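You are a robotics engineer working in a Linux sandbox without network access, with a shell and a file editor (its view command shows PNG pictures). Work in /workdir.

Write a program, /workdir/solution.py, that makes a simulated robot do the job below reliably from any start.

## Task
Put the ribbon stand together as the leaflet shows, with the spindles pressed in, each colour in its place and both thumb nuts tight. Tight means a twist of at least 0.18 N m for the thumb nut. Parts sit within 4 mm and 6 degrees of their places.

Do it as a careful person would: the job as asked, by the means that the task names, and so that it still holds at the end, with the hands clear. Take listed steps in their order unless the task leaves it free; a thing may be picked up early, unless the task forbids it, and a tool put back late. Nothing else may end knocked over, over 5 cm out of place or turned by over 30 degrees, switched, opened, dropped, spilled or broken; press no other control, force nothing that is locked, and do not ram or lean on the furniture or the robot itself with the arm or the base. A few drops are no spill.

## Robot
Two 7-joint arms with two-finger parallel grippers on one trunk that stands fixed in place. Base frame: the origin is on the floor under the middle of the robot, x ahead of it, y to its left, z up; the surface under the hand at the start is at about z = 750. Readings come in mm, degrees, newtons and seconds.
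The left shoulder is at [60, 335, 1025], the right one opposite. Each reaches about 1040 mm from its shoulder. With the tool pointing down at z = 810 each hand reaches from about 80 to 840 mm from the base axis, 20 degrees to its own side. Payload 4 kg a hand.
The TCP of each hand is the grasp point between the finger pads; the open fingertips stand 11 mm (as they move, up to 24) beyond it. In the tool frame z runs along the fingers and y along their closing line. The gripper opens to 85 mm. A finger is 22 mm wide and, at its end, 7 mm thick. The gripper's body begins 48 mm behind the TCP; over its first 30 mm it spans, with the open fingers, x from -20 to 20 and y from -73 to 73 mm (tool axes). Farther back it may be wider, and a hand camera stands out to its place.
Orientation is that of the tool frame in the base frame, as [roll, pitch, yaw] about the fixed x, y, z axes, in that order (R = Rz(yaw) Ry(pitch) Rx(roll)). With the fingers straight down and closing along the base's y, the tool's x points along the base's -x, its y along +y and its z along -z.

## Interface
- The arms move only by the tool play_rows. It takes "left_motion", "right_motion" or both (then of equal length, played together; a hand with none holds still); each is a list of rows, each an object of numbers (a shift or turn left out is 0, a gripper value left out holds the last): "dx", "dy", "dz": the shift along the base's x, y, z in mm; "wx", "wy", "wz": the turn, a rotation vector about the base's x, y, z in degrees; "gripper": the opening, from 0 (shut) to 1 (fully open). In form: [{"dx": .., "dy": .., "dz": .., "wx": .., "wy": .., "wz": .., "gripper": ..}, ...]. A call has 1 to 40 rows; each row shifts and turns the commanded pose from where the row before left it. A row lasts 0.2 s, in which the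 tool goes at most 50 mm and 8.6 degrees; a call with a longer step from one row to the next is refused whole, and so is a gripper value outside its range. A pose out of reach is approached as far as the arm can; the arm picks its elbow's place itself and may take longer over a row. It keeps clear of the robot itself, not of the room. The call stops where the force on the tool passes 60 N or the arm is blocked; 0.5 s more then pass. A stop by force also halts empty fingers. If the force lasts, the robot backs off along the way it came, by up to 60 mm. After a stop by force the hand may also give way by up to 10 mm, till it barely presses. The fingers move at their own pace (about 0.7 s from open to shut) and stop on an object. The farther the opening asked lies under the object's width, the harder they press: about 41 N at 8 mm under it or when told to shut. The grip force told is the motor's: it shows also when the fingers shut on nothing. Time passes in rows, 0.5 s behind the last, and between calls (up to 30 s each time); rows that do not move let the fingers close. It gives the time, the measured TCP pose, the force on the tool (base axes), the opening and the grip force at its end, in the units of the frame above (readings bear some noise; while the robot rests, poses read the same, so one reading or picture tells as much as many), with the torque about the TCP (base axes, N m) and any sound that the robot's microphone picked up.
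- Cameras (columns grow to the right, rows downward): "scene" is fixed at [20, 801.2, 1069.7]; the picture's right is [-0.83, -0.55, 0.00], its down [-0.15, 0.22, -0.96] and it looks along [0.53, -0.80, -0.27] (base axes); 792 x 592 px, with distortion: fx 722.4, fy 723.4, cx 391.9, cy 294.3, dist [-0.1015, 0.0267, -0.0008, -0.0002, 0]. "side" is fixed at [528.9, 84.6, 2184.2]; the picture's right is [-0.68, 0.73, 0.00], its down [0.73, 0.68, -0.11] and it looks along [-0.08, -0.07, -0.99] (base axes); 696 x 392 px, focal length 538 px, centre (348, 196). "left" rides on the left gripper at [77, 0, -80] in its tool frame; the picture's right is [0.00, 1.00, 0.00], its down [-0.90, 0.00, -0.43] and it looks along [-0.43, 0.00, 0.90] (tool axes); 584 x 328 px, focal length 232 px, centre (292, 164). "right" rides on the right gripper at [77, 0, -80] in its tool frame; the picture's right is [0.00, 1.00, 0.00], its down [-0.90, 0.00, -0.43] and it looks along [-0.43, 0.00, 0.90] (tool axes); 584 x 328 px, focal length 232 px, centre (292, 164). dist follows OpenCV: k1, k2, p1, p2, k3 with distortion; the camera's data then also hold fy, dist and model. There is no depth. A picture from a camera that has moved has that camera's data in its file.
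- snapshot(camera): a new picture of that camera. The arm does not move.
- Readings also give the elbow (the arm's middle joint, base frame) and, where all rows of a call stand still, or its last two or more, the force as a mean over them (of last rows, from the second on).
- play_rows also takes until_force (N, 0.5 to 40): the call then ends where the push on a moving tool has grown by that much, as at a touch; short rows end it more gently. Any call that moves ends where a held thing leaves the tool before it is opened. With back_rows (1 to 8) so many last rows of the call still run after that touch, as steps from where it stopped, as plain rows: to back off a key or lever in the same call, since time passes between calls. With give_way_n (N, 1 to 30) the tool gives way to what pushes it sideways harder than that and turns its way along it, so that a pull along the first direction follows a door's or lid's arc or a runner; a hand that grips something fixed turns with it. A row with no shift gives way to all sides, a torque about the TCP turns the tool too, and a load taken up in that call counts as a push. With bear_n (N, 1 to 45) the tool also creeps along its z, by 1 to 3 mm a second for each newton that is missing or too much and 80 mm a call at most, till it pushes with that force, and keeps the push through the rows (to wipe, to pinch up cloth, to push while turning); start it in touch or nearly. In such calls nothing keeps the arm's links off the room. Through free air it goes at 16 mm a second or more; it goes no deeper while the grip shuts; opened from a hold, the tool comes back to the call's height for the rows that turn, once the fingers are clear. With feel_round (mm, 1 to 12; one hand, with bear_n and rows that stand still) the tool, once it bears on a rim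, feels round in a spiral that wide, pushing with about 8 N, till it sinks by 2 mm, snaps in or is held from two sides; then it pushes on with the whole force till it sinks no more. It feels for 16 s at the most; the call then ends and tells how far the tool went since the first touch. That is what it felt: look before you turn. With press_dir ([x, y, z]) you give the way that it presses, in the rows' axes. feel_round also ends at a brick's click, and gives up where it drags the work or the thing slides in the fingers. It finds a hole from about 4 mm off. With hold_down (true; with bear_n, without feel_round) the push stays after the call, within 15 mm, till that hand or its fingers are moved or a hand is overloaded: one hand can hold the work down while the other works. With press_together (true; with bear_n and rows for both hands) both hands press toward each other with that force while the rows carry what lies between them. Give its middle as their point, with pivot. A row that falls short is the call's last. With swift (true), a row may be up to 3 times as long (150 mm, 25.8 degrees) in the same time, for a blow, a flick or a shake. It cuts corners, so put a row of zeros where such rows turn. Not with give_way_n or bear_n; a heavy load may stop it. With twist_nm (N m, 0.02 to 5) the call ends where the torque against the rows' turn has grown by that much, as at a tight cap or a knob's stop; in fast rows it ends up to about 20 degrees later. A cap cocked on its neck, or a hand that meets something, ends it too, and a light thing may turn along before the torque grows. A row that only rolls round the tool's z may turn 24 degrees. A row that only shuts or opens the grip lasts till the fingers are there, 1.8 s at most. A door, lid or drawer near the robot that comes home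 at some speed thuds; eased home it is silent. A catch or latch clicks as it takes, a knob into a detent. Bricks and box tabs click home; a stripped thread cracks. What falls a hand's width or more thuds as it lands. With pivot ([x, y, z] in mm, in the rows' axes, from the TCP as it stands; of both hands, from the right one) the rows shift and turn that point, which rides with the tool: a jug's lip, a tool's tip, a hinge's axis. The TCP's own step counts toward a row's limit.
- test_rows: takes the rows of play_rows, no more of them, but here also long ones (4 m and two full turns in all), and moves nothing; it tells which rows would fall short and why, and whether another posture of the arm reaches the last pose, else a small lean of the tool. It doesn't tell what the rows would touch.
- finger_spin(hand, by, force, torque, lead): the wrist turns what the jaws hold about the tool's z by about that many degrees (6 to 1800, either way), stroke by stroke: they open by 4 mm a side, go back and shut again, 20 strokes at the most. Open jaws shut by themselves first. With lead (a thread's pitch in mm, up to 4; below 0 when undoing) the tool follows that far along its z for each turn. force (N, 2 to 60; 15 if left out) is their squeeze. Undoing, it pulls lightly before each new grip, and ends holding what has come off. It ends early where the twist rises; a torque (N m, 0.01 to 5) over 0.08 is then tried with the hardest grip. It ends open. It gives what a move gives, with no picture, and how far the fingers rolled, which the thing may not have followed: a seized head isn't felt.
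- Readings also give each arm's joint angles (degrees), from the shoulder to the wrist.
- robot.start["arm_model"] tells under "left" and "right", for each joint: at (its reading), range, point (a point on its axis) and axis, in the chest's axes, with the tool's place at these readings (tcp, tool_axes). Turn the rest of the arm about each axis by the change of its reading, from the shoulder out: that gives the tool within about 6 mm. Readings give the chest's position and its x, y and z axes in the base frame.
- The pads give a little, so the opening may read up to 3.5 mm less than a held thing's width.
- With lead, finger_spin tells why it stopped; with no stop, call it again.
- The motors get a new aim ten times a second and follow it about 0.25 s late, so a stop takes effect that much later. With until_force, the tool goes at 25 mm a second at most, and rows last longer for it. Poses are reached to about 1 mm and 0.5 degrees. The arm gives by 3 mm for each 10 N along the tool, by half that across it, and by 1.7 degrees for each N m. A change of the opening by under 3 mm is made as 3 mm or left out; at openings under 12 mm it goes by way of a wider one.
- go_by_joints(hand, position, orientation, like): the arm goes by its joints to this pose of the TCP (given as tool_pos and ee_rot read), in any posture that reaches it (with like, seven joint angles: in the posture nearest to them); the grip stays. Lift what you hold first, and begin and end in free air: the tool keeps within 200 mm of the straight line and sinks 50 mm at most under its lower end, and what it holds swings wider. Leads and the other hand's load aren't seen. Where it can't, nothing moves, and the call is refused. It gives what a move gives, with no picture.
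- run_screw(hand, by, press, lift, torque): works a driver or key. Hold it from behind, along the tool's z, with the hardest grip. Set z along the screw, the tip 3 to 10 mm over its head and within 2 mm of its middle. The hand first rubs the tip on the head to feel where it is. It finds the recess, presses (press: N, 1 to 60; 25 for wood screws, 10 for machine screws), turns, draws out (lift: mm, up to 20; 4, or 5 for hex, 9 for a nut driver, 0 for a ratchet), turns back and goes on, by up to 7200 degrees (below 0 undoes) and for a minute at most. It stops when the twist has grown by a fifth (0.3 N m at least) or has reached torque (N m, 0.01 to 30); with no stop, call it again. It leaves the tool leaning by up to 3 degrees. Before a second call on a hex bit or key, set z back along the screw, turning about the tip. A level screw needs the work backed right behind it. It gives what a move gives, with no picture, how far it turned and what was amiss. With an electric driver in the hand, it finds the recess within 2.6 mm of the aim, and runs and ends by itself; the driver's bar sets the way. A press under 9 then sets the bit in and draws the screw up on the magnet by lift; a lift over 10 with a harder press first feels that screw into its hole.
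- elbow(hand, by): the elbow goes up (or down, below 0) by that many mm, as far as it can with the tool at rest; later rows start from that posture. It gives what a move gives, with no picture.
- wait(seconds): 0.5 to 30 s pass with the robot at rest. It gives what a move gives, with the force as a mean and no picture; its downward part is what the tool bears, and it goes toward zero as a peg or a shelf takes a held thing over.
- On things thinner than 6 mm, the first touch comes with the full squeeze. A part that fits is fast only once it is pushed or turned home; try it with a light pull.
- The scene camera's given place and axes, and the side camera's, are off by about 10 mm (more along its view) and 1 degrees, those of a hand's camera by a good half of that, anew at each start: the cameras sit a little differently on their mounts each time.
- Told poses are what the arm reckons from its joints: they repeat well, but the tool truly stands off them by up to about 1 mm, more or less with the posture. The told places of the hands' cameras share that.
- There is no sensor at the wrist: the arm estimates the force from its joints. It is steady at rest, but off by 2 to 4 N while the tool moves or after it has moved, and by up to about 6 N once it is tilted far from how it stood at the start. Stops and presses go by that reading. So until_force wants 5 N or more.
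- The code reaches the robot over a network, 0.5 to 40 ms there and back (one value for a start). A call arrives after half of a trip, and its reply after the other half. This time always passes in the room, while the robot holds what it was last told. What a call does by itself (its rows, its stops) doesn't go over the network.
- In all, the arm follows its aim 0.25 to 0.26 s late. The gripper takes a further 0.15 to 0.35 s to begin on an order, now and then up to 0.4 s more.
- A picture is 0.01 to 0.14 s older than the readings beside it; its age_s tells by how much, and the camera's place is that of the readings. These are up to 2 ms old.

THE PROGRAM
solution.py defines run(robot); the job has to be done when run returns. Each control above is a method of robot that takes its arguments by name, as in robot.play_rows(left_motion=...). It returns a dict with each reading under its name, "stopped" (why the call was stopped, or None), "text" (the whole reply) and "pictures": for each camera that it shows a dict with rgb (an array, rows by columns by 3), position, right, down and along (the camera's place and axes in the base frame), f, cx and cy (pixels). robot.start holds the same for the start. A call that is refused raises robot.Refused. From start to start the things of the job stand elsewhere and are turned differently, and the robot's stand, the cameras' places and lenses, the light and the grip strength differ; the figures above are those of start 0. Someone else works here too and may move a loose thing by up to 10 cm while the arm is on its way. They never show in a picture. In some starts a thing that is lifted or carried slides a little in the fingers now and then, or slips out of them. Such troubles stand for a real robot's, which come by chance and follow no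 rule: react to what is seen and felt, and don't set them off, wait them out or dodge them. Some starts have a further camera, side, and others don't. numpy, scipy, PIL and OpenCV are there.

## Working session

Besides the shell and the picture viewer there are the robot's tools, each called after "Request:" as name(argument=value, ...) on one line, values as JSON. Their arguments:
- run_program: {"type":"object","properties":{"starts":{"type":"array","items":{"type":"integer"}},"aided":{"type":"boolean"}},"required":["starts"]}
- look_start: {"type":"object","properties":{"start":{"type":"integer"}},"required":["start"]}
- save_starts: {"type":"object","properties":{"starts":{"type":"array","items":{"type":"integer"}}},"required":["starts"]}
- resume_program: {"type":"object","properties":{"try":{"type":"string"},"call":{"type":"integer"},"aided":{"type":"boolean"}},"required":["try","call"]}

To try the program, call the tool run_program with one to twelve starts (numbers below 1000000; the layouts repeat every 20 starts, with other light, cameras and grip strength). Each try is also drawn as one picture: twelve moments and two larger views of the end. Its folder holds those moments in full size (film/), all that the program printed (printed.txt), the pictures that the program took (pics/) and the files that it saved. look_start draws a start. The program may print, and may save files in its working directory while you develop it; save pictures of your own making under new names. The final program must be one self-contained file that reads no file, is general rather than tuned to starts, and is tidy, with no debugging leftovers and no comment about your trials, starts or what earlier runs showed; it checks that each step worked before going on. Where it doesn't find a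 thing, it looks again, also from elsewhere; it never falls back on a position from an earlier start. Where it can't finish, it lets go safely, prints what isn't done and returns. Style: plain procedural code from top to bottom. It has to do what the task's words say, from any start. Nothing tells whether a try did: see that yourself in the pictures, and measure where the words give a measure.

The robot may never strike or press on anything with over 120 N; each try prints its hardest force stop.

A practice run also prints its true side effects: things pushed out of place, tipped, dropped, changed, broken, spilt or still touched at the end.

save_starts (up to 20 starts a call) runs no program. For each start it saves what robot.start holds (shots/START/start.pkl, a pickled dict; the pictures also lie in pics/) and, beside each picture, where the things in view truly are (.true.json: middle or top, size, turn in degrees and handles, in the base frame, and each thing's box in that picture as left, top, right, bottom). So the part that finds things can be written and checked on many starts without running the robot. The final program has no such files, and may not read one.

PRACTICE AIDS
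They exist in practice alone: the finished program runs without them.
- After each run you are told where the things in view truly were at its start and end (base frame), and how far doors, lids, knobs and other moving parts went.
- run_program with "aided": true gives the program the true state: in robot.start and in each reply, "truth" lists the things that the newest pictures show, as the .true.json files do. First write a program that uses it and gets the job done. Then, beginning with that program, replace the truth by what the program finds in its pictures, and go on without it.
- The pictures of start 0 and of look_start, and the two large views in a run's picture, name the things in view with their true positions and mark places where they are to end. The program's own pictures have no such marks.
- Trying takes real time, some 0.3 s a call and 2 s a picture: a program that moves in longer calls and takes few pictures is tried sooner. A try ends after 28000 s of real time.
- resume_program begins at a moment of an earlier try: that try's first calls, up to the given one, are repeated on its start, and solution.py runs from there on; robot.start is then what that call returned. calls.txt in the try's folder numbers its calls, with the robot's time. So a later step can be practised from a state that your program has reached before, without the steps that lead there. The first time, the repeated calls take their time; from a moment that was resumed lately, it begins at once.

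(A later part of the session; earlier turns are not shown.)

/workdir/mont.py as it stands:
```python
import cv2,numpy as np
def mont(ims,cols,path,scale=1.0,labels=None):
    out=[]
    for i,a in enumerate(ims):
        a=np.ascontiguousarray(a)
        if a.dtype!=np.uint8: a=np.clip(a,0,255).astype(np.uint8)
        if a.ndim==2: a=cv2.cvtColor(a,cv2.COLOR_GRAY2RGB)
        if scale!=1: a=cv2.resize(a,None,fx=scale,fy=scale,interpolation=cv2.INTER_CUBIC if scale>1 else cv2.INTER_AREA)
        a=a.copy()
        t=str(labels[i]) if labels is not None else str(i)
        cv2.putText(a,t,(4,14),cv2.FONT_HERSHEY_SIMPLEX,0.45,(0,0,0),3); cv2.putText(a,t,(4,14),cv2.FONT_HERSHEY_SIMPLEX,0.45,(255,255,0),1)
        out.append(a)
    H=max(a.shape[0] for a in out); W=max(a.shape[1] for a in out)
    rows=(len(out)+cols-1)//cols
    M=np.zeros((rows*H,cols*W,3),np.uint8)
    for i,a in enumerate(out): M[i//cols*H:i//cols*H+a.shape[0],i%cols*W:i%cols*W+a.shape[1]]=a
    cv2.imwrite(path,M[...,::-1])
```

```bash
cd /workdir; ls runs; cat runs/011*/printed.txt | cut -c1-200
```

```text
002_start0
003_start0
004_start0
005_start0
006_start0
007_start0
008_start0
009_start0
010_start0
011_start21
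011_start23
011_start24
011_start26
011_start31
011_start32
011_start33
011_start38
5.3 left [ 520.  320. 1020.    0.   25.    0.] [-0.5 -0.6 -0.6  0.1  0.1 -0.2]   [3.4, 6.6, 2.1, 110.5, 0.4, 37.9, -1.6]
5.3 right [ 520. -200. 1020.    0.   25.    0.] [-0.3 -0.1  1.   0.1  0.2 -0. ]   [27.8, 9.5, 7.5, 106.7, 11.4, 40.7, -27.6]
8.0 left [398.7 395.3 930.  -65.   25.    0. ] [-0.7  0.1 -1.3 -0.1  0.2  0.1]   [-53.2, 17.7, -24.6, 118.4, -23.6, 50.0, 110.6]
8.0 right [ 393.3 -226.3  930.   -65.    25.     0. ] [-1.2  0.3  0.4 -0.1  0.1  0.2]   [61.1, 18.3, 28.4, 116.7, 20.6, 52.7, -112.1]
10.5 left [451.9 365.  930.    0.    0.    0. ] [-1.5 -0.4 -0.6  0.1  0.3  0.1]   [3.3, 18.8, 11.1, 107.4, -4.3, 54.0, 9.6]
10.5 right [ 447.2 -256.6  930.     0.     0.     0. ] [-0.7 -0.6  0.5  0.3  0.3  0.2]   [5.1, 19.1, -6.9, 106.6, 2.7, 54.1, -12.9]
13.1 left [398.7 334.7 930.   65.   25.    0. ] [-0.9 -0.5 -0.5  0.2  0.2 -0.3]   [65.6, 15.5, 53.3, 125.8, 18.9, 41.1, -92.9]
13.1 right [ 393.3 -286.9  930.    65.    25.     0. ] [-1.  -0.5  0.9  0.2 -0.  -0.1]   [-59.2, 16.5, -52.4, 125.6, -17.9, 38.2, 87.5]
15.8 left [530. 400. 930.   0.   0.   0.] [-0.7  0.4 -1.  -0.3 -0.2 -0.2]   [-6.0, 28.6, 4.3, 91.0, -2.6, 60.6, 11.4]
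15.8 right [ 533. -215.  870.   80.    0.    0.] [-1.4 -0.8  0.3  0.1 -0.   0. ]   [-3.3, 37.4, -26.8, 92.8, 19.7, 54.6, 49.8]
18.5 left [530. 275. 930. -20.  20.   0.] [-1.3  0.6 -0.7 -0.1  0.2  0.1]   [-2.8, 18.4, -6.8, 112.5, -7.0, 30.0, 22.2]
18.5 right [ 533. -256.  950.    0.   25.    0.] [-1.   0.1  0.6  0.  -0.  -0. ]   [13.4, 14.7, 1.7, 114.9, 10.2, 26.2, -20.1]
20.2 left [ 542.   48. 1000.  -30.   25.    0.] [-0.7  0.5 -0.5  0.1 -0.2 -0.1]   [25.7, 20.5, -6.2, 95.8, 4.1, 39.0, -3.8]
21.9 left [562.  48. 950. -60.   0.   0.] [-1.   0.1 -0.7  0.   0.1 -0.2]   [22.9, 41.2, -12.6, 65.2, 8.3, 74.4, 25.3]
25.1 left [ 500.  448. 1020.    0.   25.    0.] [ 0.  -0.5 -1.1  0.1 -0.2 -0.1]   [-19.5, 7.0, 1.8, 110.0, -13.9, 40.5, 29.9]
25.1 right [375.  50. 950.   0.   0.   0.] [-1.9 -0.9  1.1  0.1  0.2 -0. ]   [46.1, 29.6, -6.7, 85.3, 3.8, 65.2, -53.4]
27.4 right [375.  50. 950.  70.  15.   0.] [-1.3 -0.7  1.2  0.4  0.1 -0.2]   [26.8, 23.7, -27.5, 100.5, 8.6, 44.0, 14.0]
5.4 left [ 520.  320. 1020.    0.   25.    0.] [ 0.8 -0.1  0.8  0.  -0.  -0.3]   [2.3, 6.7, 1.1, 110.1, 0.2, 38.2, -1.3]
5.4 right [ 520. -200. 1020.    0.   25.    0.] [ 0.5  1.   0.5 -0.1  0.1  0.2]   [13.6, 10.2, -9.1, 106.1, 16.3, 41.4, -32.4]
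7.9 left [456.1 351.1 930.  -65.   25.    0. ] [ 0.6  1.3  0.8 -0.1 -0.   0.2]   [-45.5, 22.0, -30.0, 112.7, -19.6, 46.3, 96.1]
7.9 right [ 445.7 -284.1  930.   -65.    25.     0. ] [-0.2  1.   0.6 -0.1  0.1 -0.1]   [34.5, 19.0, 10.3, 113.5, 28.4, 51.4, -108.5]
10.3 left [509.3 320.8 930.    0.    0.    0. ] [ 1.2  0.5  0.2  0.4 -0.   0.1]   [9.8, 25.7, 12.7, 96.2, -6.2, 58.8, 4.5]
10.3 right [ 499.6 -314.4  930.     0.     0.     0. ] [0.2 1.3 0.5 0.3 0.1 0.1]   [-17.4, 27.4, -28.1, 97.1, 14.5, 59.1, -15.2]
12.8 left [456.1 290.5 930.   65.   25.    0. ] [ 1.1 -0.3  0.1  0.1  0.2 -0.1]   [65.5, 27.1, 56.3, 113.5, 3.4, 45.3, -80.7]
12.8 right [ 445.7 -344.7  930.    65.    25.     0. ] [ 0.2  0.4  0.7 -0.1 -0.2 -0.1]   [-67.6, 33.3, -66.1, 114.2, 9.7, 43.2, 66.1]
15.4 left [585. 347. 930.   0.   0.   0.] [ 0.6  0.2  0.4  0.1 -0.   0. ]   [3.2, 34.7, 8.9, 80.0, -5.6, 65.7, 6.4]
15.4 right [ 582. -275.  870.   80.    0.    0.] [-0.2  0.6  0.2  0.   0.2  0. ]   [-18.7, 47.1, -45.3, 83.8, 35.3, 63.9, 47.0]
18.3 left [584. 222. 930. -20.  20.   0.] [ 0.8  0.3  0.8  0.   0.  -0.2]   [8.8, 24.9, -0.6, 101.1, -6.4, 34.4, 15.4]
18.3 right [ 582. -316.  950.    0.   25.    0.] [-0.1  0.9  0.8 -0.1  0.1 -0. ]   [-15.5, 21.5, -23.2, 107.1, 21.2, 29.4, -20.9]
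20.0 left [ 545.    0. 1000.  -30.   25.    0.] [ 1.3  0.1  0.1  0.1 -0.2  0.3]   [35.9, 24.0, 0.8, 90.0, 3.4, 41.4, -7.5]
21.6 left [565.   0. 950. -60.   0.   0.] [ 0.6  1.   0.6 -0.1 -0.2  0.1]   [29.8, 45.1, -7.3, 56.8, 5.5, 78.5, 24.0]
24.1 left [ 500.  400. 1020.    0.   25.    0.] [ 0.2  0.7  1.2  0.2  0.1 -0.1]   [-6.3, 4.8, 7.4, 112.2, -10.1, 39.0, 19.9]
24.1 right [410.  15. 950.   0.   0.   0.] [-0.1  0.7 -0.1  0.  -0.  -0.1]   [26.7, 32.7, -29.2, 84.6, 16.7, 67.1, -58.5]
26.4 right [410.  15. 950.  70.  15.   0.] [ 0.5  1.4  0.6  0.4 -0.  -0.3]   [5.1, 31.0, -52.3, 99.2, 26.1, 48.3, 4.9]
5.4 left [ 520.  320. 1020.    0.   25.    0.] [-0.8  0.6 -0.2  0.1  0.1 -0. ]   [-31.3, 9.2, -37.3, 109.5, 12.0, 38.5, -12.3]
5.4 right [ 520. -200. 1020.    0.   25.    0.] [-0.1  1.2  0.7  0.  -0.   0. ]   [28.4, 9.7, 8.0, 106.5, 11.1, 40.9, -27.7]
8.1 left [354.5 508.9 930.  -65.   25.    0. ] [-1.   0.9 -0.5  0.   0.1 -0.1]   [-98.0, 43.3, -74.8, 109.6, 19.1, 59.6, 82.7]
8.1 right [ 352.3 -142.7  930.   -65.    25.     0. ] [-0.4  1.   0.4 -0.1  0.4  0.1]   [74.5, 22.4, 29.4, 110.9, 14.9, 59.6, -119.9]
10.5 left [407.7 478.6 930.    0.    0.    0. ] [-0.7  0.5 -0.5  0.3 -0.1  0.1]   [-55.4, 23.2, -43.0, 108.2, 19.1, 56.0, 3.5]
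10.5 right [ 406.2 -173.   930.     0.     0.     0. ] [-0.4  1.4  0.3  0.2 -0.  -0. ]   [22.0, 17.7, -3.1, 108.7, 1.2, 53.6, -25.4]
13.4 left [354.5 448.3 930.   65.   25.    0. ] [-1.   0.  -0.8  0.  -0.  -0.1]   [-23.2, 5.0, -24.4, 133.7, 42.0, 38.7, -98.5]
13.4 right [ 352.3 -203.3  930.    65.    25.     0. ] [-0.8  0.5  0.7 -0.1 -0.  -0.2]   [-27.1, 4.9, -30.8, 133.8, -35.3, 34.6, 89.7]
16.2 left [487. 500. 930.   0.   0.   0.] [-0.8 -0.1 -1.3  0.1 -0.3  0. ]   [-50.1, 34.4, -44.9, 92.9, 26.4, 64.1, -1.8]
16.2 right [ 488. -124.  870.   80.    0.    0.] [-0.1  1.2  0.2  0.1  0.2 -0.2]   [17.1, 34.0, -13.1, 95.6, 9.3, 51.3, 46.3]
19.0 left [485. 375. 930. -20.  20.   0.] [-1.  -0.1 -0.3  0.1  0.1 -0.1]   [-58.5, 24.7, -58.5, 117.1, 23.1, 32.6, 8.1]
19.0 right [ 488. -165.  950.    0.   25.    0.] [-0.6  1.2  0.9  0.1  0.  -0. ]   [51.8, 14.2, 27.8, 117.1, 8.8, 27.9, -32.9]
20.8 left [ 522.  127. 1000.  -30.   25.    0.] [-0.6  0.3 -0.1  0.3 -0.3 -0. ]   [-18.7, 22.2, -54.2, 103.9, 28.1, 40.2, -17.7]
22.4 left [542. 127. 950. -60.   0.   0.] [-1.5  0.   0.   0.1 -0.2 -0.2]   [-4.5, 43.6, -52.9, 77.1, 34.4, 76.1, 11.1]
24.9 left [ 500.  527. 1020.    0.   25.    0.] [-0.7  1.1  0.1  0.   0.1 -0. ]   [-77.9, 20.9, -59.8, 103.0, 12.2, 43.0, 16.3]
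24.9 right [321. 137. 950.   0.   0.   0.] [-0.8  2.2  0.6 -0.1  0.2 -0.1]   [69.3, 35.2, 14.7, 75.8, -8.7, 70.1, -54.3]
27.3 right [321. 137. 950.  70.  15.   0.] [-0.7  1.2  1.5  0.1  0.1 -0.1]   [55.4, 25.9, -5.5, 93.5, -0.1, 45.9, 10.0]
5.6 left [ 520.  320. 1020.    0.   25.    0.] [-0.3 -0.5  1.1  0.   0.3 -0.1]   [10.8, 6.2, 10.3, 110.8, -1.4, 37.8, 0.1]
5.6 right [ 520. -200. 1020.    0.   25.    0.] [ 1.3 -0.7  0.3  0.2 -0.1 -0.3]   [9.1, 10.7, -14.5, 105.6, 18.5, 42.3, -34.1]
8.2 left [547.9 404.3 930.  -65.   25.    0. ] [-0.3  0.3  0.7 -0.3  0.2  0.2]   [-37.4, 32.2, -20.1, 93.3, -17.7, 55.2, 95.7]
8.2 right [ 546.7 -236.5  930.   -65.    25.     0. ] [ 1.3 -0.9  0.5 -0.1 -0.2  0.1]   [30.4, 31.2, 7.2, 92.3, 24.9, 58.8, -102.9]
10.8 left [601.1 374.  930.    0.    0.    0. ] [-0.9 -0.3  0.8  0.1  0.2  0.3]   [0.6, 36.6, 9.3, 76.5, -5.7, 67.1, 9.0]
10.8 right [ 600.6 -266.8  930.     0.     0.     0. ] [ 1.2 -1.4  0.   0.1  0.2  0.3]   [-4.3, 38.8, -19.1, 75.0, 12.5, 68.0, -15.4]
13.4 left [547.9 343.7 930.   65.   25.    0. ] [-0.4 -0.7  0.5  0.1  0.2  0.1]   [41.3, 31.2, 41.1, 100.4, 5.3, 46.7, -74.6]
13.4 right [ 546.7 -297.1  930.    65.    25.     0. ] [ 1.2 -2.1 -0.1  0.3  0.2 -0.1]   [-45.9, 38.5, -54.5, 98.9, 10.5, 45.6, 59.8]
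15.9 left [680. 400. 930.   0.   0.   0.] [-0.1  0.6  1.1  0.1  0.1 -0.1]   [-3.9, 48.4, 7.0, 53.2, -5.5, 78.5, 9.5]
15.9 right [ 688. -224.  870.   80.    0.    0.] [ 0.9 -1.3 -0.3 -0.1 -0.   0. ]   [-3.5, 57.9, -34.7, 53.3, 29.8, 76.1, 55.3]
18.7 left [680. 275. 930. -20.  20.   0.] [-0.1 -0.2  1.3 -0.1  0.  -0. ]   [0.5, 35.3, -2.5, 82.5, -6.6, 43.3, 21.9]
18.7 right [ 688. -265.  950.    0.   25.    0.] [ 0.9 -1.4  0.3  0.2  0.1 -0. ]   [-2.1, 33.4, -14.9, 85.6, 19.3, 38.2, -21.2]
21.3 left [ 645.   50. 1000.  -30.   25.    0.] [-0.1  0.9  1.4  0.1 -0.   0.1]   [22.9, 31.7, -2.4, 77.2, -1.1, 46.3, 5.8]
23.0 left [665.  50. 950. -60.   0.   0.] [ 0.6  0.9  1.8  0.1 -0.   0.2]   [23.1, 57.0, -6.5, 32.1, 5.6, 90.9, 33.4]
26.5 left [ 500.  450. 1020.    0.   25.    0.] [ 1.1 -1.2  1.5  0.1  0.   0. ]   [-16.1, 6.9, 5.7, 109.8, -14.8, 40.9, 30.9]
26.5 right [523.  56. 950.   0.   0.   0.] [ 1.7 -2.2  0.8 -0.1  0.2  0.1]   [32.0, 45.7, -17.4, 57.2, 12.7, 78.6, -46.9]
28.9 right [523.  56. 950.  70.  15.   0.] [ 1.8 -0.9  0.8  0.3 -0.  -0.3]   [14.5, 41.3, -39.4, 75.5, 21.7, 57.7, 17.5]
5.3 left [ 520.  320. 1020.    0.   25.    0.] [ 1.5  0.6  0.6 -0.1  0.1 -0.1]   [3.1, 6.7, 2.0, 110.0, 0.2, 38.2, -1.2]
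5.3 right [ 520. -200. 1020.    0.   25.    0.] [ 0.5  0.3 -0.2 -0.1  0.2  0.2]   [21.9, 9.8, 0.7, 106.5, 13.3, 40.8, -29.7]
7.8 left [498.7 345.3 930.  -65.   25.    0. ] [ 0.8  0.2  0.2 -0.1 -0.   0.3]   [-41.4, 26.4, -30.5, 106.1, -15.9, 46.6, 89.8]
7.8 right [ 498.7 -284.7  930.   -65.    25.     0. ] [ 0.7 -0.3 -0.6 -0.3 -0.1  0.2]   [35.8, 24.6, 17.8, 105.2, 22.8, 51.0, -99.3]
10.3 left [551.9 315.  930.    0.    0.    0. ] [ 0.1  0.1  0.1  0.1  0.2 -0.3]   [9.1, 30.6, 12.1, 87.9, -7.2, 62.1, 4.5]
10.3 right [ 552.6 -315.   930.     0.     0.     0. ] [ 0.5 -0.9  0.   0.1 -0.  -0. ]   [-12.1, 32.9, -22.0, 86.4, 13.2, 63.3, -12.6]
12.7 left [498.7 284.7 930.   65.   25.    0. ] [ 0.8  0.1  0.9  0.3  0.1 -0.2]   [57.3, 30.1, 49.8, 105.9, 2.7, 47.9, -79.7]
12.7 right [ 498.7 -345.3  930.    65.    25.     0. ] [ 0.7 -0.6  0.2 -0.1  0.2 -0.3]   [-57.6, 35.5, -57.5, 105.7, 7.6, 45.2, 67.7]
15.1 left [630. 350. 930.   0.   0.   0.] [ 0.5  0.2  0.7  0.  -0.  -0.2]   [0.3, 40.6, 5.0, 68.8, -3.7, 70.8, 4.8]
15.1 right [ 638. -274.  870.   80.    0.    0.] [ 0.4 -0.5 -0.2 -0.3 -0.2 -0.2]   [-11.8, 50.7, -36.2, 70.3, 29.8, 68.0, 54.6]
17.9 left [630. 225. 930. -20.  20.   0.] [ 0.8 -0.1  0.3  0.   0.1 -0. ]   [5.9, 30.1, -3.5, 92.3, -3.4, 37.9, 13.7]
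17.9 right [ 638. -315.  950.    0.   25.    0.] [ 0.3 -0.8  0.1 -0.5  0.3  0.2]   [-8.5, 27.0, -14.7, 97.1, 15.1, 32.2, -14.6]
20.4 left [ 658.   13. 1000.  -30.   25.    0.] [ 1.2  1.6  0.9 -0.2  0.   0.2]   [25.3, 35.6, -3.4, 70.3, 1.5, 49.1, 1.8]
23.0 left [678.  13. 950. -60.   0.   0.] [ 1.2  0.  -0.5  0.1 -0.  -0.2]   [26.7, 69.9, -6.5, 3.8, 6.2, 106.4, 32.6]
27.0 left [ 500.  413. 1020.    0.   25.    0.] [ 1.5 -1.   0.2  0.2  0.  -0.1]   [-12.4, 5.6, 2.8, 111.5, -10.5, 39.2, 21.7]
27.0 right [461.   5. 950.   0.   0.   0.] [ 0.2 -0.5  0.3  0.2  0.1 -0. ]   [29.4, 34.6, -17.9, 78.2, 10.9, 68.8, -48.1]
29.5 right [461.   5. 950.  70.  15.   0.] [ 0.2 -0.4  0.1  0.  -0.1 -0.1]   [7.9, 31.9, -41.6, 92.9, 18.2, 49.7, 17.2]
5.2 left [ 520.  320. 1020.    0.   25.    0.] [ 0.1 -0.5  0.6  0.2  0.1 -0. ]   [2.6, 6.6, 1.1, 110.3, 1.0, 38.0, -2.4]
5.2 right [ 520. -200. 1020.    0.   25.    0.] [-0.4 -0.1 -0.6  0.1 -0.1  0.1]   [33.8, 9.7, 14.8, 106.8, 8.7, 40.5, -25.1]
8.0 left [550.5 498.5 930.  -65.   25.    0. ] [-0.1  0.2  0.4 -0.3  0.2  0.2]   [-48.9, 39.0, -26.3, 82.8, -10.1, 62.8, 97.7]
8.0 right [ 542.9 -149.5  930.   -65.    25.     0. ] [-1.2  0.7 -0.7  0.  -0.2  0.1]   [54.8, 38.6, 34.1, 84.6, 4.9, 62.7, -94.1]
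10.4 left [603.7 468.2 930.    0.    0.    0. ] [ 0.4 -1.  -0.1  0.1 -0.2  0.3]   [-12.5, 39.4, 3.2, 71.1, -1.8, 69.6, 15.5]
10.4 right [ 596.8 -179.8  930.     0.     0.     0. ] [-0.9 -1.  -0.9  0.4 -0.3  0.1]   [17.9, 38.9, 4.7, 72.4, -3.3, 69.1, -12.7]
12.9 left [550.5 437.9 930.   65.   25.    0. ] [ 0.2 -1.3  0.6 -0.2 -0.   0.1]   [26.9, 29.1, 37.0, 102.2, 6.9, 41.2, -65.0]
12.9 right [ 542.9 -210.1  930.    65.    25.     0. ] [-0.8 -1.3 -0.2  0.1 -0.1 -0.2]   [-23.5, 29.6, -34.0, 102.2, -8.3, 39.8, 65.8]
15.6 left [680. 500. 930.   0.   0.   0.] [ 0.7 -0.7  0.   0.1 -0.1  0.1]   [-16.5, 52.3, -3.6, 45.7, 3.0, 82.1, 13.9]
15.6 right [ 683. -132.  870.   80.    0.    0.] [-1.1 -0.7 -0.8  0.  -0.   0.1]   [11.4, 57.3, -17.1, 48.4, 14.8, 76.0, 55.4]
18.4 left [680. 375. 930. -20.  20.   0.] [ 0.4 -0.7  0.2  0.1 -0.2  0.1]   [-17.2, 37.1, -14.5, 80.7, 0.0, 45.1, 26.8]
18.4 right [ 683. -173.  950.    0.   25.    0.] [-1.8 -1.4 -0.4  0.1  0.1  0.1]   [21.3, 33.8, 6.4, 83.7, 5.2, 38.6, -19.9]
20.2 left [ 645.  150. 1000.  -30.   25.    0.] [ 0.9 -1.2  0.9  0.   0.1  0.2]   [3.6, 28.6, -16.0, 84.0, 2.7, 43.9, 12.4]
21.7 left [665. 150. 950. -60.   0.   0.] [0.2 0.1 0.5 0.  0.1 0.1]   [10.3, 50.5, -17.2, 47.4, 13.3, 83.5, 37.1]
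25.1 left [ 500.  550. 1020.    0.   25.    0.] [ 1.5 -1.3  0.7 -0.3  0.2  0.2]   [-43.2, 13.4, -9.7, 102.0, -16.5, 44.8, 44.2]
25.1 right [519. 137. 950.   0.   0.   0.] [-1.4 -0.6 -0.6 -0.1  0.2 -0. ]   [46.3, 53.6, 2.8, 39.3, -2.2, 87.1, -44.6]
27.4 right [519. 137. 950.  70.  15.   0.] [-1.9  0.3  0.2  0.  -0.   0.1]   [34.4, 43.0, -16.2, 64.3, 5.4, 60.3, 22.8]
5.2 left [ 520.  320. 1020.    0.   25.    0.] [ 0.8  0.   1.1  0.1  0.1 -0.2]   [14.2, 6.5, 14.4, 110.4, -2.7, 38.3, 1.3]
5.2 right [ 520. -200. 1020.    0.   25.    0.] [-0.7 -1.  -0.3 -0.1 -0.2  0.1]   [15.1, 10.1, -7.1, 106.2, 15.4, 41.6, -31.5]
8.0 left [498.7 395.3 930.  -65.   25.    0. ] [ 0.6  0.2  1.   0.1 -0.  -0.1]   [-36.6, 26.2, -15.1, 102.6, -23.1, 53.4, 102.0]
8.0 right [ 498.3 -243.1  930.   -65.    25.     0. ] [-0.9 -1.  -0.8  0.   0.1  0.1]   [37.7, 26.2, 13.7, 102.3, 23.6, 54.7, -104.6]
10.4 left [551.9 365.  930.    0.    0.    0. ] [ 0.1 -1.2  1.3  0.3  0.1  0.4]   [9.2, 31.3, 20.7, 87.6, -11.5, 63.1, 13.6]
10.4 right [ 552.2 -273.4  930.     0.     0.     0. ] [-0.5 -1.9 -0.4  0.2 -0.  -0. ]   [-7.5, 33.0, -22.0, 86.2, 13.2, 63.3, -17.1]
12.8 left [498.7 334.7 930.   65.   25.    0. ] [-0.1 -0.4  1.1  0.2  0.1  0.1]   [55.5, 30.2, 56.2, 109.0, -1.6, 44.2, -69.4]
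12.8 right [ 498.3 -303.7  930.    65.    25.     0. ] [-0.5 -1.3 -0.2  0.2 -0.2 -0.2]   [-52.9, 34.2, -58.1, 107.7, 8.5, 42.4, 62.0]
15.1 left [630. 400. 930.   0.   0.   0.] [-0.4 -0.2 -0.1  0.2 -0.   0.1]   [-0.8, 41.2, 12.3, 68.2, -8.4, 71.4, 12.7]
15.1 right [ 638. -224.  870.   80.    0.    0.] [-1.6 -1.9 -0.5  0.1 -0.   0.1]   [-7.4, 51.8, -37.6, 68.7, 30.8, 69.2, 50.1]
18.1 left [630. 275. 930. -20.  20.   0.] [ 0.5  0.6  1.   0.2  0.1 -0. ]   [3.2, 29.3, 1.7, 93.4, -11.1, 38.7, 25.6]
18.1 right [ 638. -265.  950.    0.   25.    0.] [-0.1 -1.3  0.3  0.2  0.1 -0.2]   [-1.6, 27.4, -14.0, 96.2, 19.1, 33.6, -23.1]
19.8 left [ 665.   37. 1000.  -30.   25.    0.] [ 0.5 -0.9  0.9  0.  -0.   0.1]   [26.0, 34.9, 2.2, 71.4, -4.7, 48.9, 7.8]
21.8 left [685.  37. 950. -60.   0.   0.] [-0.3  0.   1.9  0.1 -0.   0.1]   [24.9, 64.7, -1.3, 15.0, 1.3, 100.2, 34.7]
24.9 left [ 500.  437. 1020.    0.   25.    0.] [-0.4  0.7  1.6  0.1  0.1 -0.3]   [-9.8, 6.1, 11.1, 110.7, -15.4, 40.7, 30.2]
24.9 right [463.  34. 950.   0.   0.   0.] [-1.1 -1.2 -0.5  0.1  0.2  0.1]   [31.5, 37.2, -19.0, 74.0, 12.1, 70.6, -50.8]
27.3 right [463.  34. 950.  70.  15.   0.] [-0.7 -1.2 -0.7  0.3 -0.  -0.1]   [11.3, 34.3, -42.1, 89.5, 20.6, 51.1, 13.7]
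5.2 left [ 520.  320. 1020.    0.   25.    0.] [ 0.5 -1.8  0.1  0.3  0.3 -0.4]   [11.6, 6.4, 11.2, 110.7, -2.1, 37.7, 0.5]
5.2 right [ 520. -200. 1020.    0.   25.    0.] [ 0.4  0.8 -0.7  0.1  0.3 -0.2]   [32.1, 9.7, 12.2, 106.9, 10.5, 40.3, -27.1]
7.7 left [448.9 349.5 930.  -65.   25.    0. ] [-0.1 -0.5 -0.4 -0.1 -0.1  0.2]   [-37.8, 19.5, -19.4, 114.5, -25.4, 47.4, 102.0]
7.7 right [ 449.9 -290.3  930.   -65.    25.     0. ] [ 0.5  1.4 -1.2 -0.3  0.1  0.1]   [46.7, 20.4, 27.8, 113.9, 21.3, 48.0, -100.2]
10.1 left [502.1 319.2 930.    0.    0.    0. ] [-0.1 -0.6 -0.7  0.2 -0.1  0.2]   [15.9, 25.4, 20.7, 98.0, -10.0, 58.6, 8.0]
10.1 right [ 503.8 -320.6  930.     0.     0.     0. ] [ 0.1  0.5 -0.9  0.4  0.2  0.1]   [-7.3, 25.6, -11.9, 97.1, 5.9, 57.7, -6.3]
13.2 left [448.9 288.9 930.   65.   25.    0. ] [-0.3 -1.4 -0.3 -0.1  0.2  0.2]   [70.2, 28.8, 62.4, 114.6, -0.9, 45.3, -76.6]
13.2 right [ 449.9 -350.9  930.    65.    25.     0. ] [-0.4  1.3 -1.6  0.   0.2 -0.1]   [-63.1, 29.3, -56.1, 113.6, -0.8, 42.9, 77.6]
15.7 left [580. 350. 930.   0.   0.   0.] [-0.3 -0.5 -1.3  0.  -0.2  0. ]   [6.5, 34.5, 14.9, 81.4, -9.2, 65.4, 9.6]
15.7 right [ 588. -274.  870.   80.    0.    0.] [-0.6  0.6 -1.3 -0.1 -0.1 -0.3]   [-12.1, 43.8, -32.5, 83.1, 25.6, 60.3, 54.0]
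19.2 left [580. 225. 930. -20.  20.   0.] [ 0.2 -1.1 -0.4  0.2  0.1 -0. ]   [13.0, 24.3, 5.1, 102.4, -10.6, 34.1, 18.9]
19.2 right [ 588. -315.  950.    0.   25.    0.] [-0.6  0.2 -1.6  0.1  0.1  0. ]   [-5.9, 20.9, -10.5, 106.7, 10.7, 28.0, -11.3]
21.0 left [ 545.    0. 1000.  -30.   25.    0.] [ 0.4 -1.3 -1.1 -0.1 -0.   0.4]   [39.9, 23.9, 6.3, 90.5, -0.2, 40.7, -4.7]
22.5 left [565.   0. 950. -60.   0.   0.] [ 0.1 -0.9 -0.5 -0.1  0.1 -0.1]   [32.7, 44.7, -0.6, 57.2, 0.3, 78.0, 26.8]
25.8 left [ 500.  400. 1020.    0.   25.    0.] [ 0.4 -2.  -1.3 -0.1 -0.2 -0.1]   [0.8, 5.0, 14.7, 112.5, -11.2, 39.0, 20.9]
25.8 right [431. -18. 950.   0.   0.   0.] [ 0.4  0.1 -1.2 -0.1 -0.  -0. ]   [30.1, 29.7, -15.4, 86.6, 8.3, 64.8, -47.1]
28.1 right [431. -18. 950.  70.  15.   0.] [ 0.5  0.5  0.  -0.1 -0.  -0.2]   [8.1, 26.0, -37.5, 100.2, 11.8, 45.7, 21.7]
```

```bash
cd /workdir
cat > t7.py <<'EOF'
import pickle,glob
from mont import mont
ims=[];lab=[]
for d in sorted(glob.glob('runs/011_*')):
    s=pickle.load(open(d+'/shots.pkl','rb'))
    for p in s:
        if p['tag']=='survey': ims.append(p['rgb']); lab.append(d[-2:]+p['cam'])
mont(ims[:12],3,'v/a.png',1,lab)
EOF
python3 t7.py
```

```text
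(no output)
```

View /workdir/v/a.png

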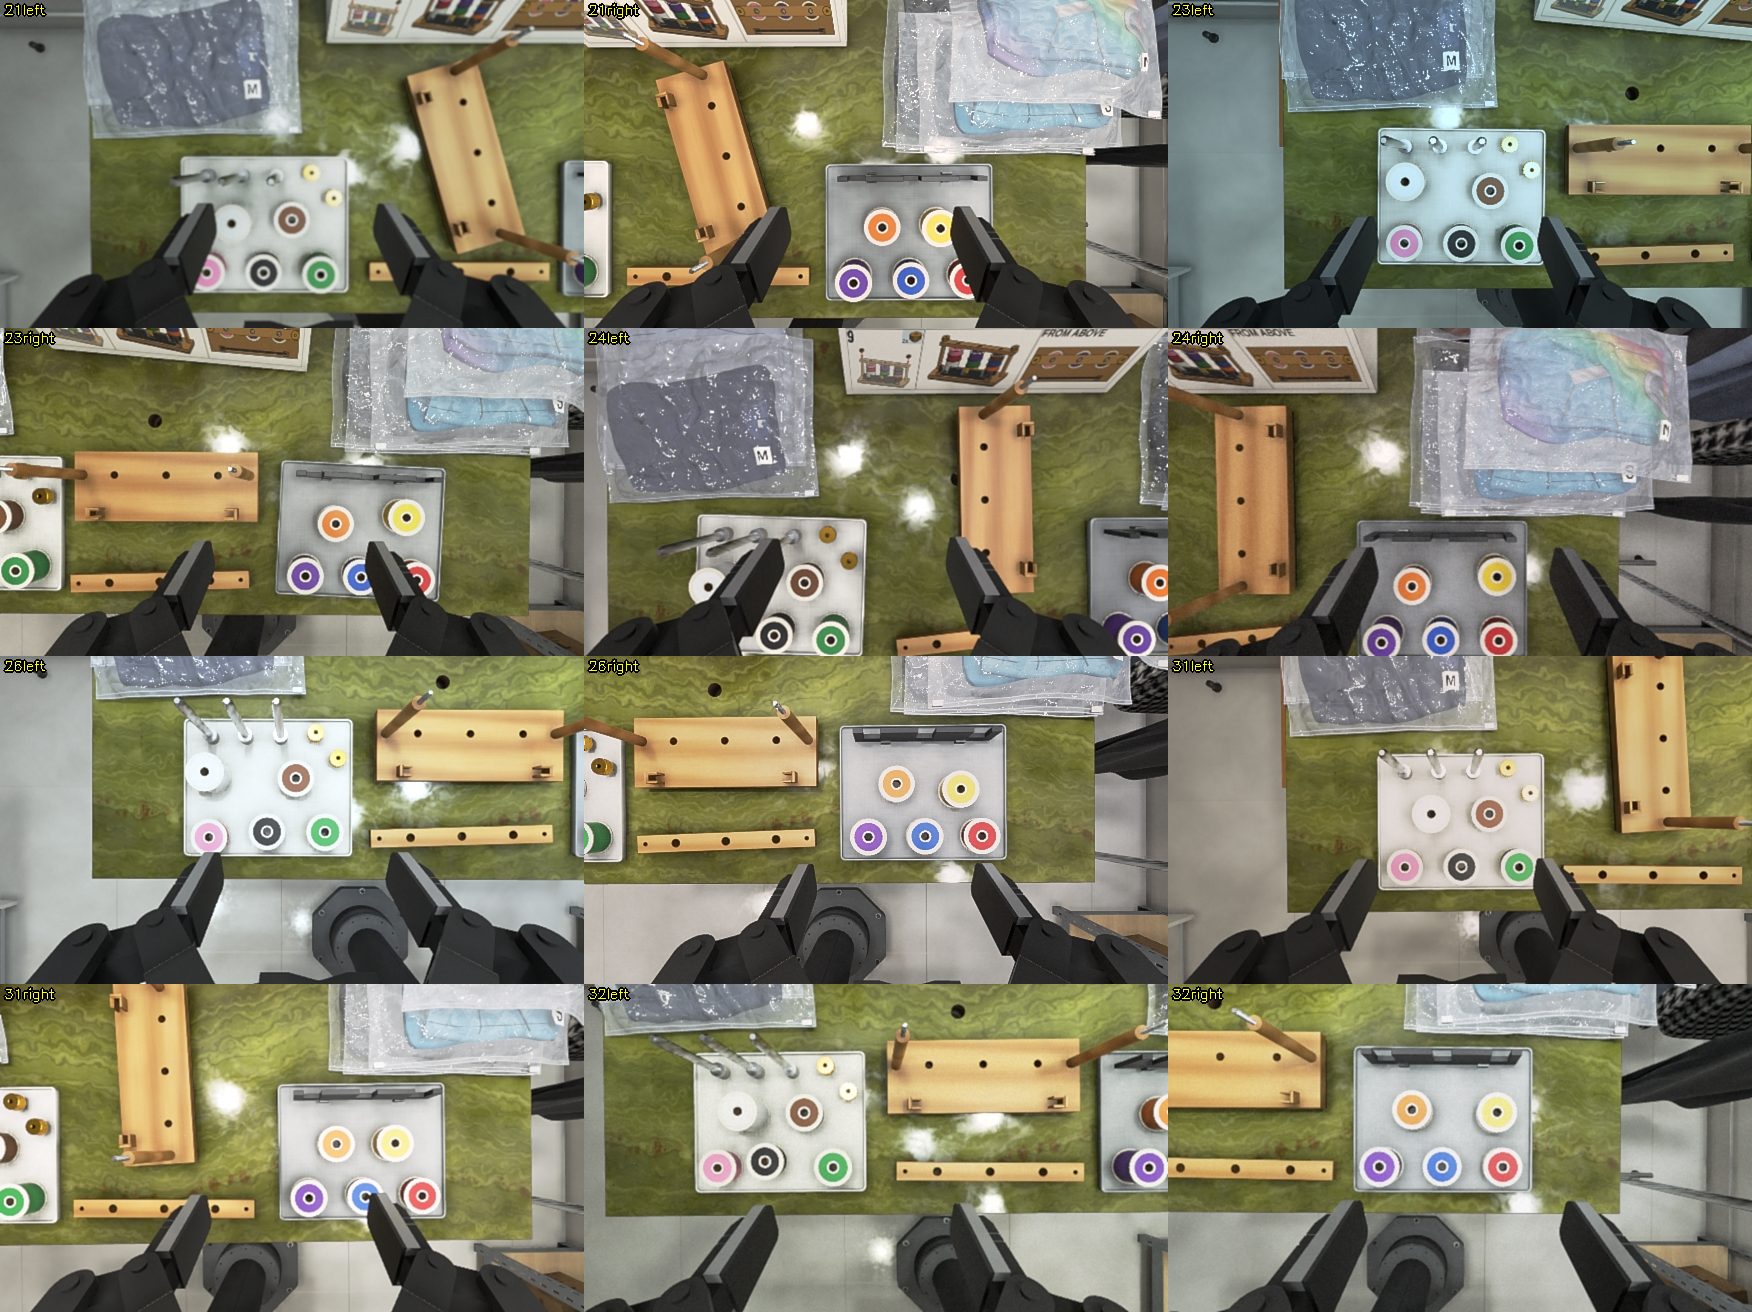

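```bash
cd /workdir; cat > t7.py <<'EOF'
import pickle,glob,sys
from mont import mont
ims=[];lab=[]
for d in sorted(glob.glob('runs/011_*')):
    s=pickle.load(open(d+'/shots.pkl','rb'))
    for p in s:
        if p['tag'] in ('spindle','nuts'): ims.append(p['rgb'][20:260,100:484]); lab.append(d[-2:]+p['tag'])
mont(ims,4,'v/a.png',1.15,lab)
EOF
python3 t7.py
```

```text
(no output)
```

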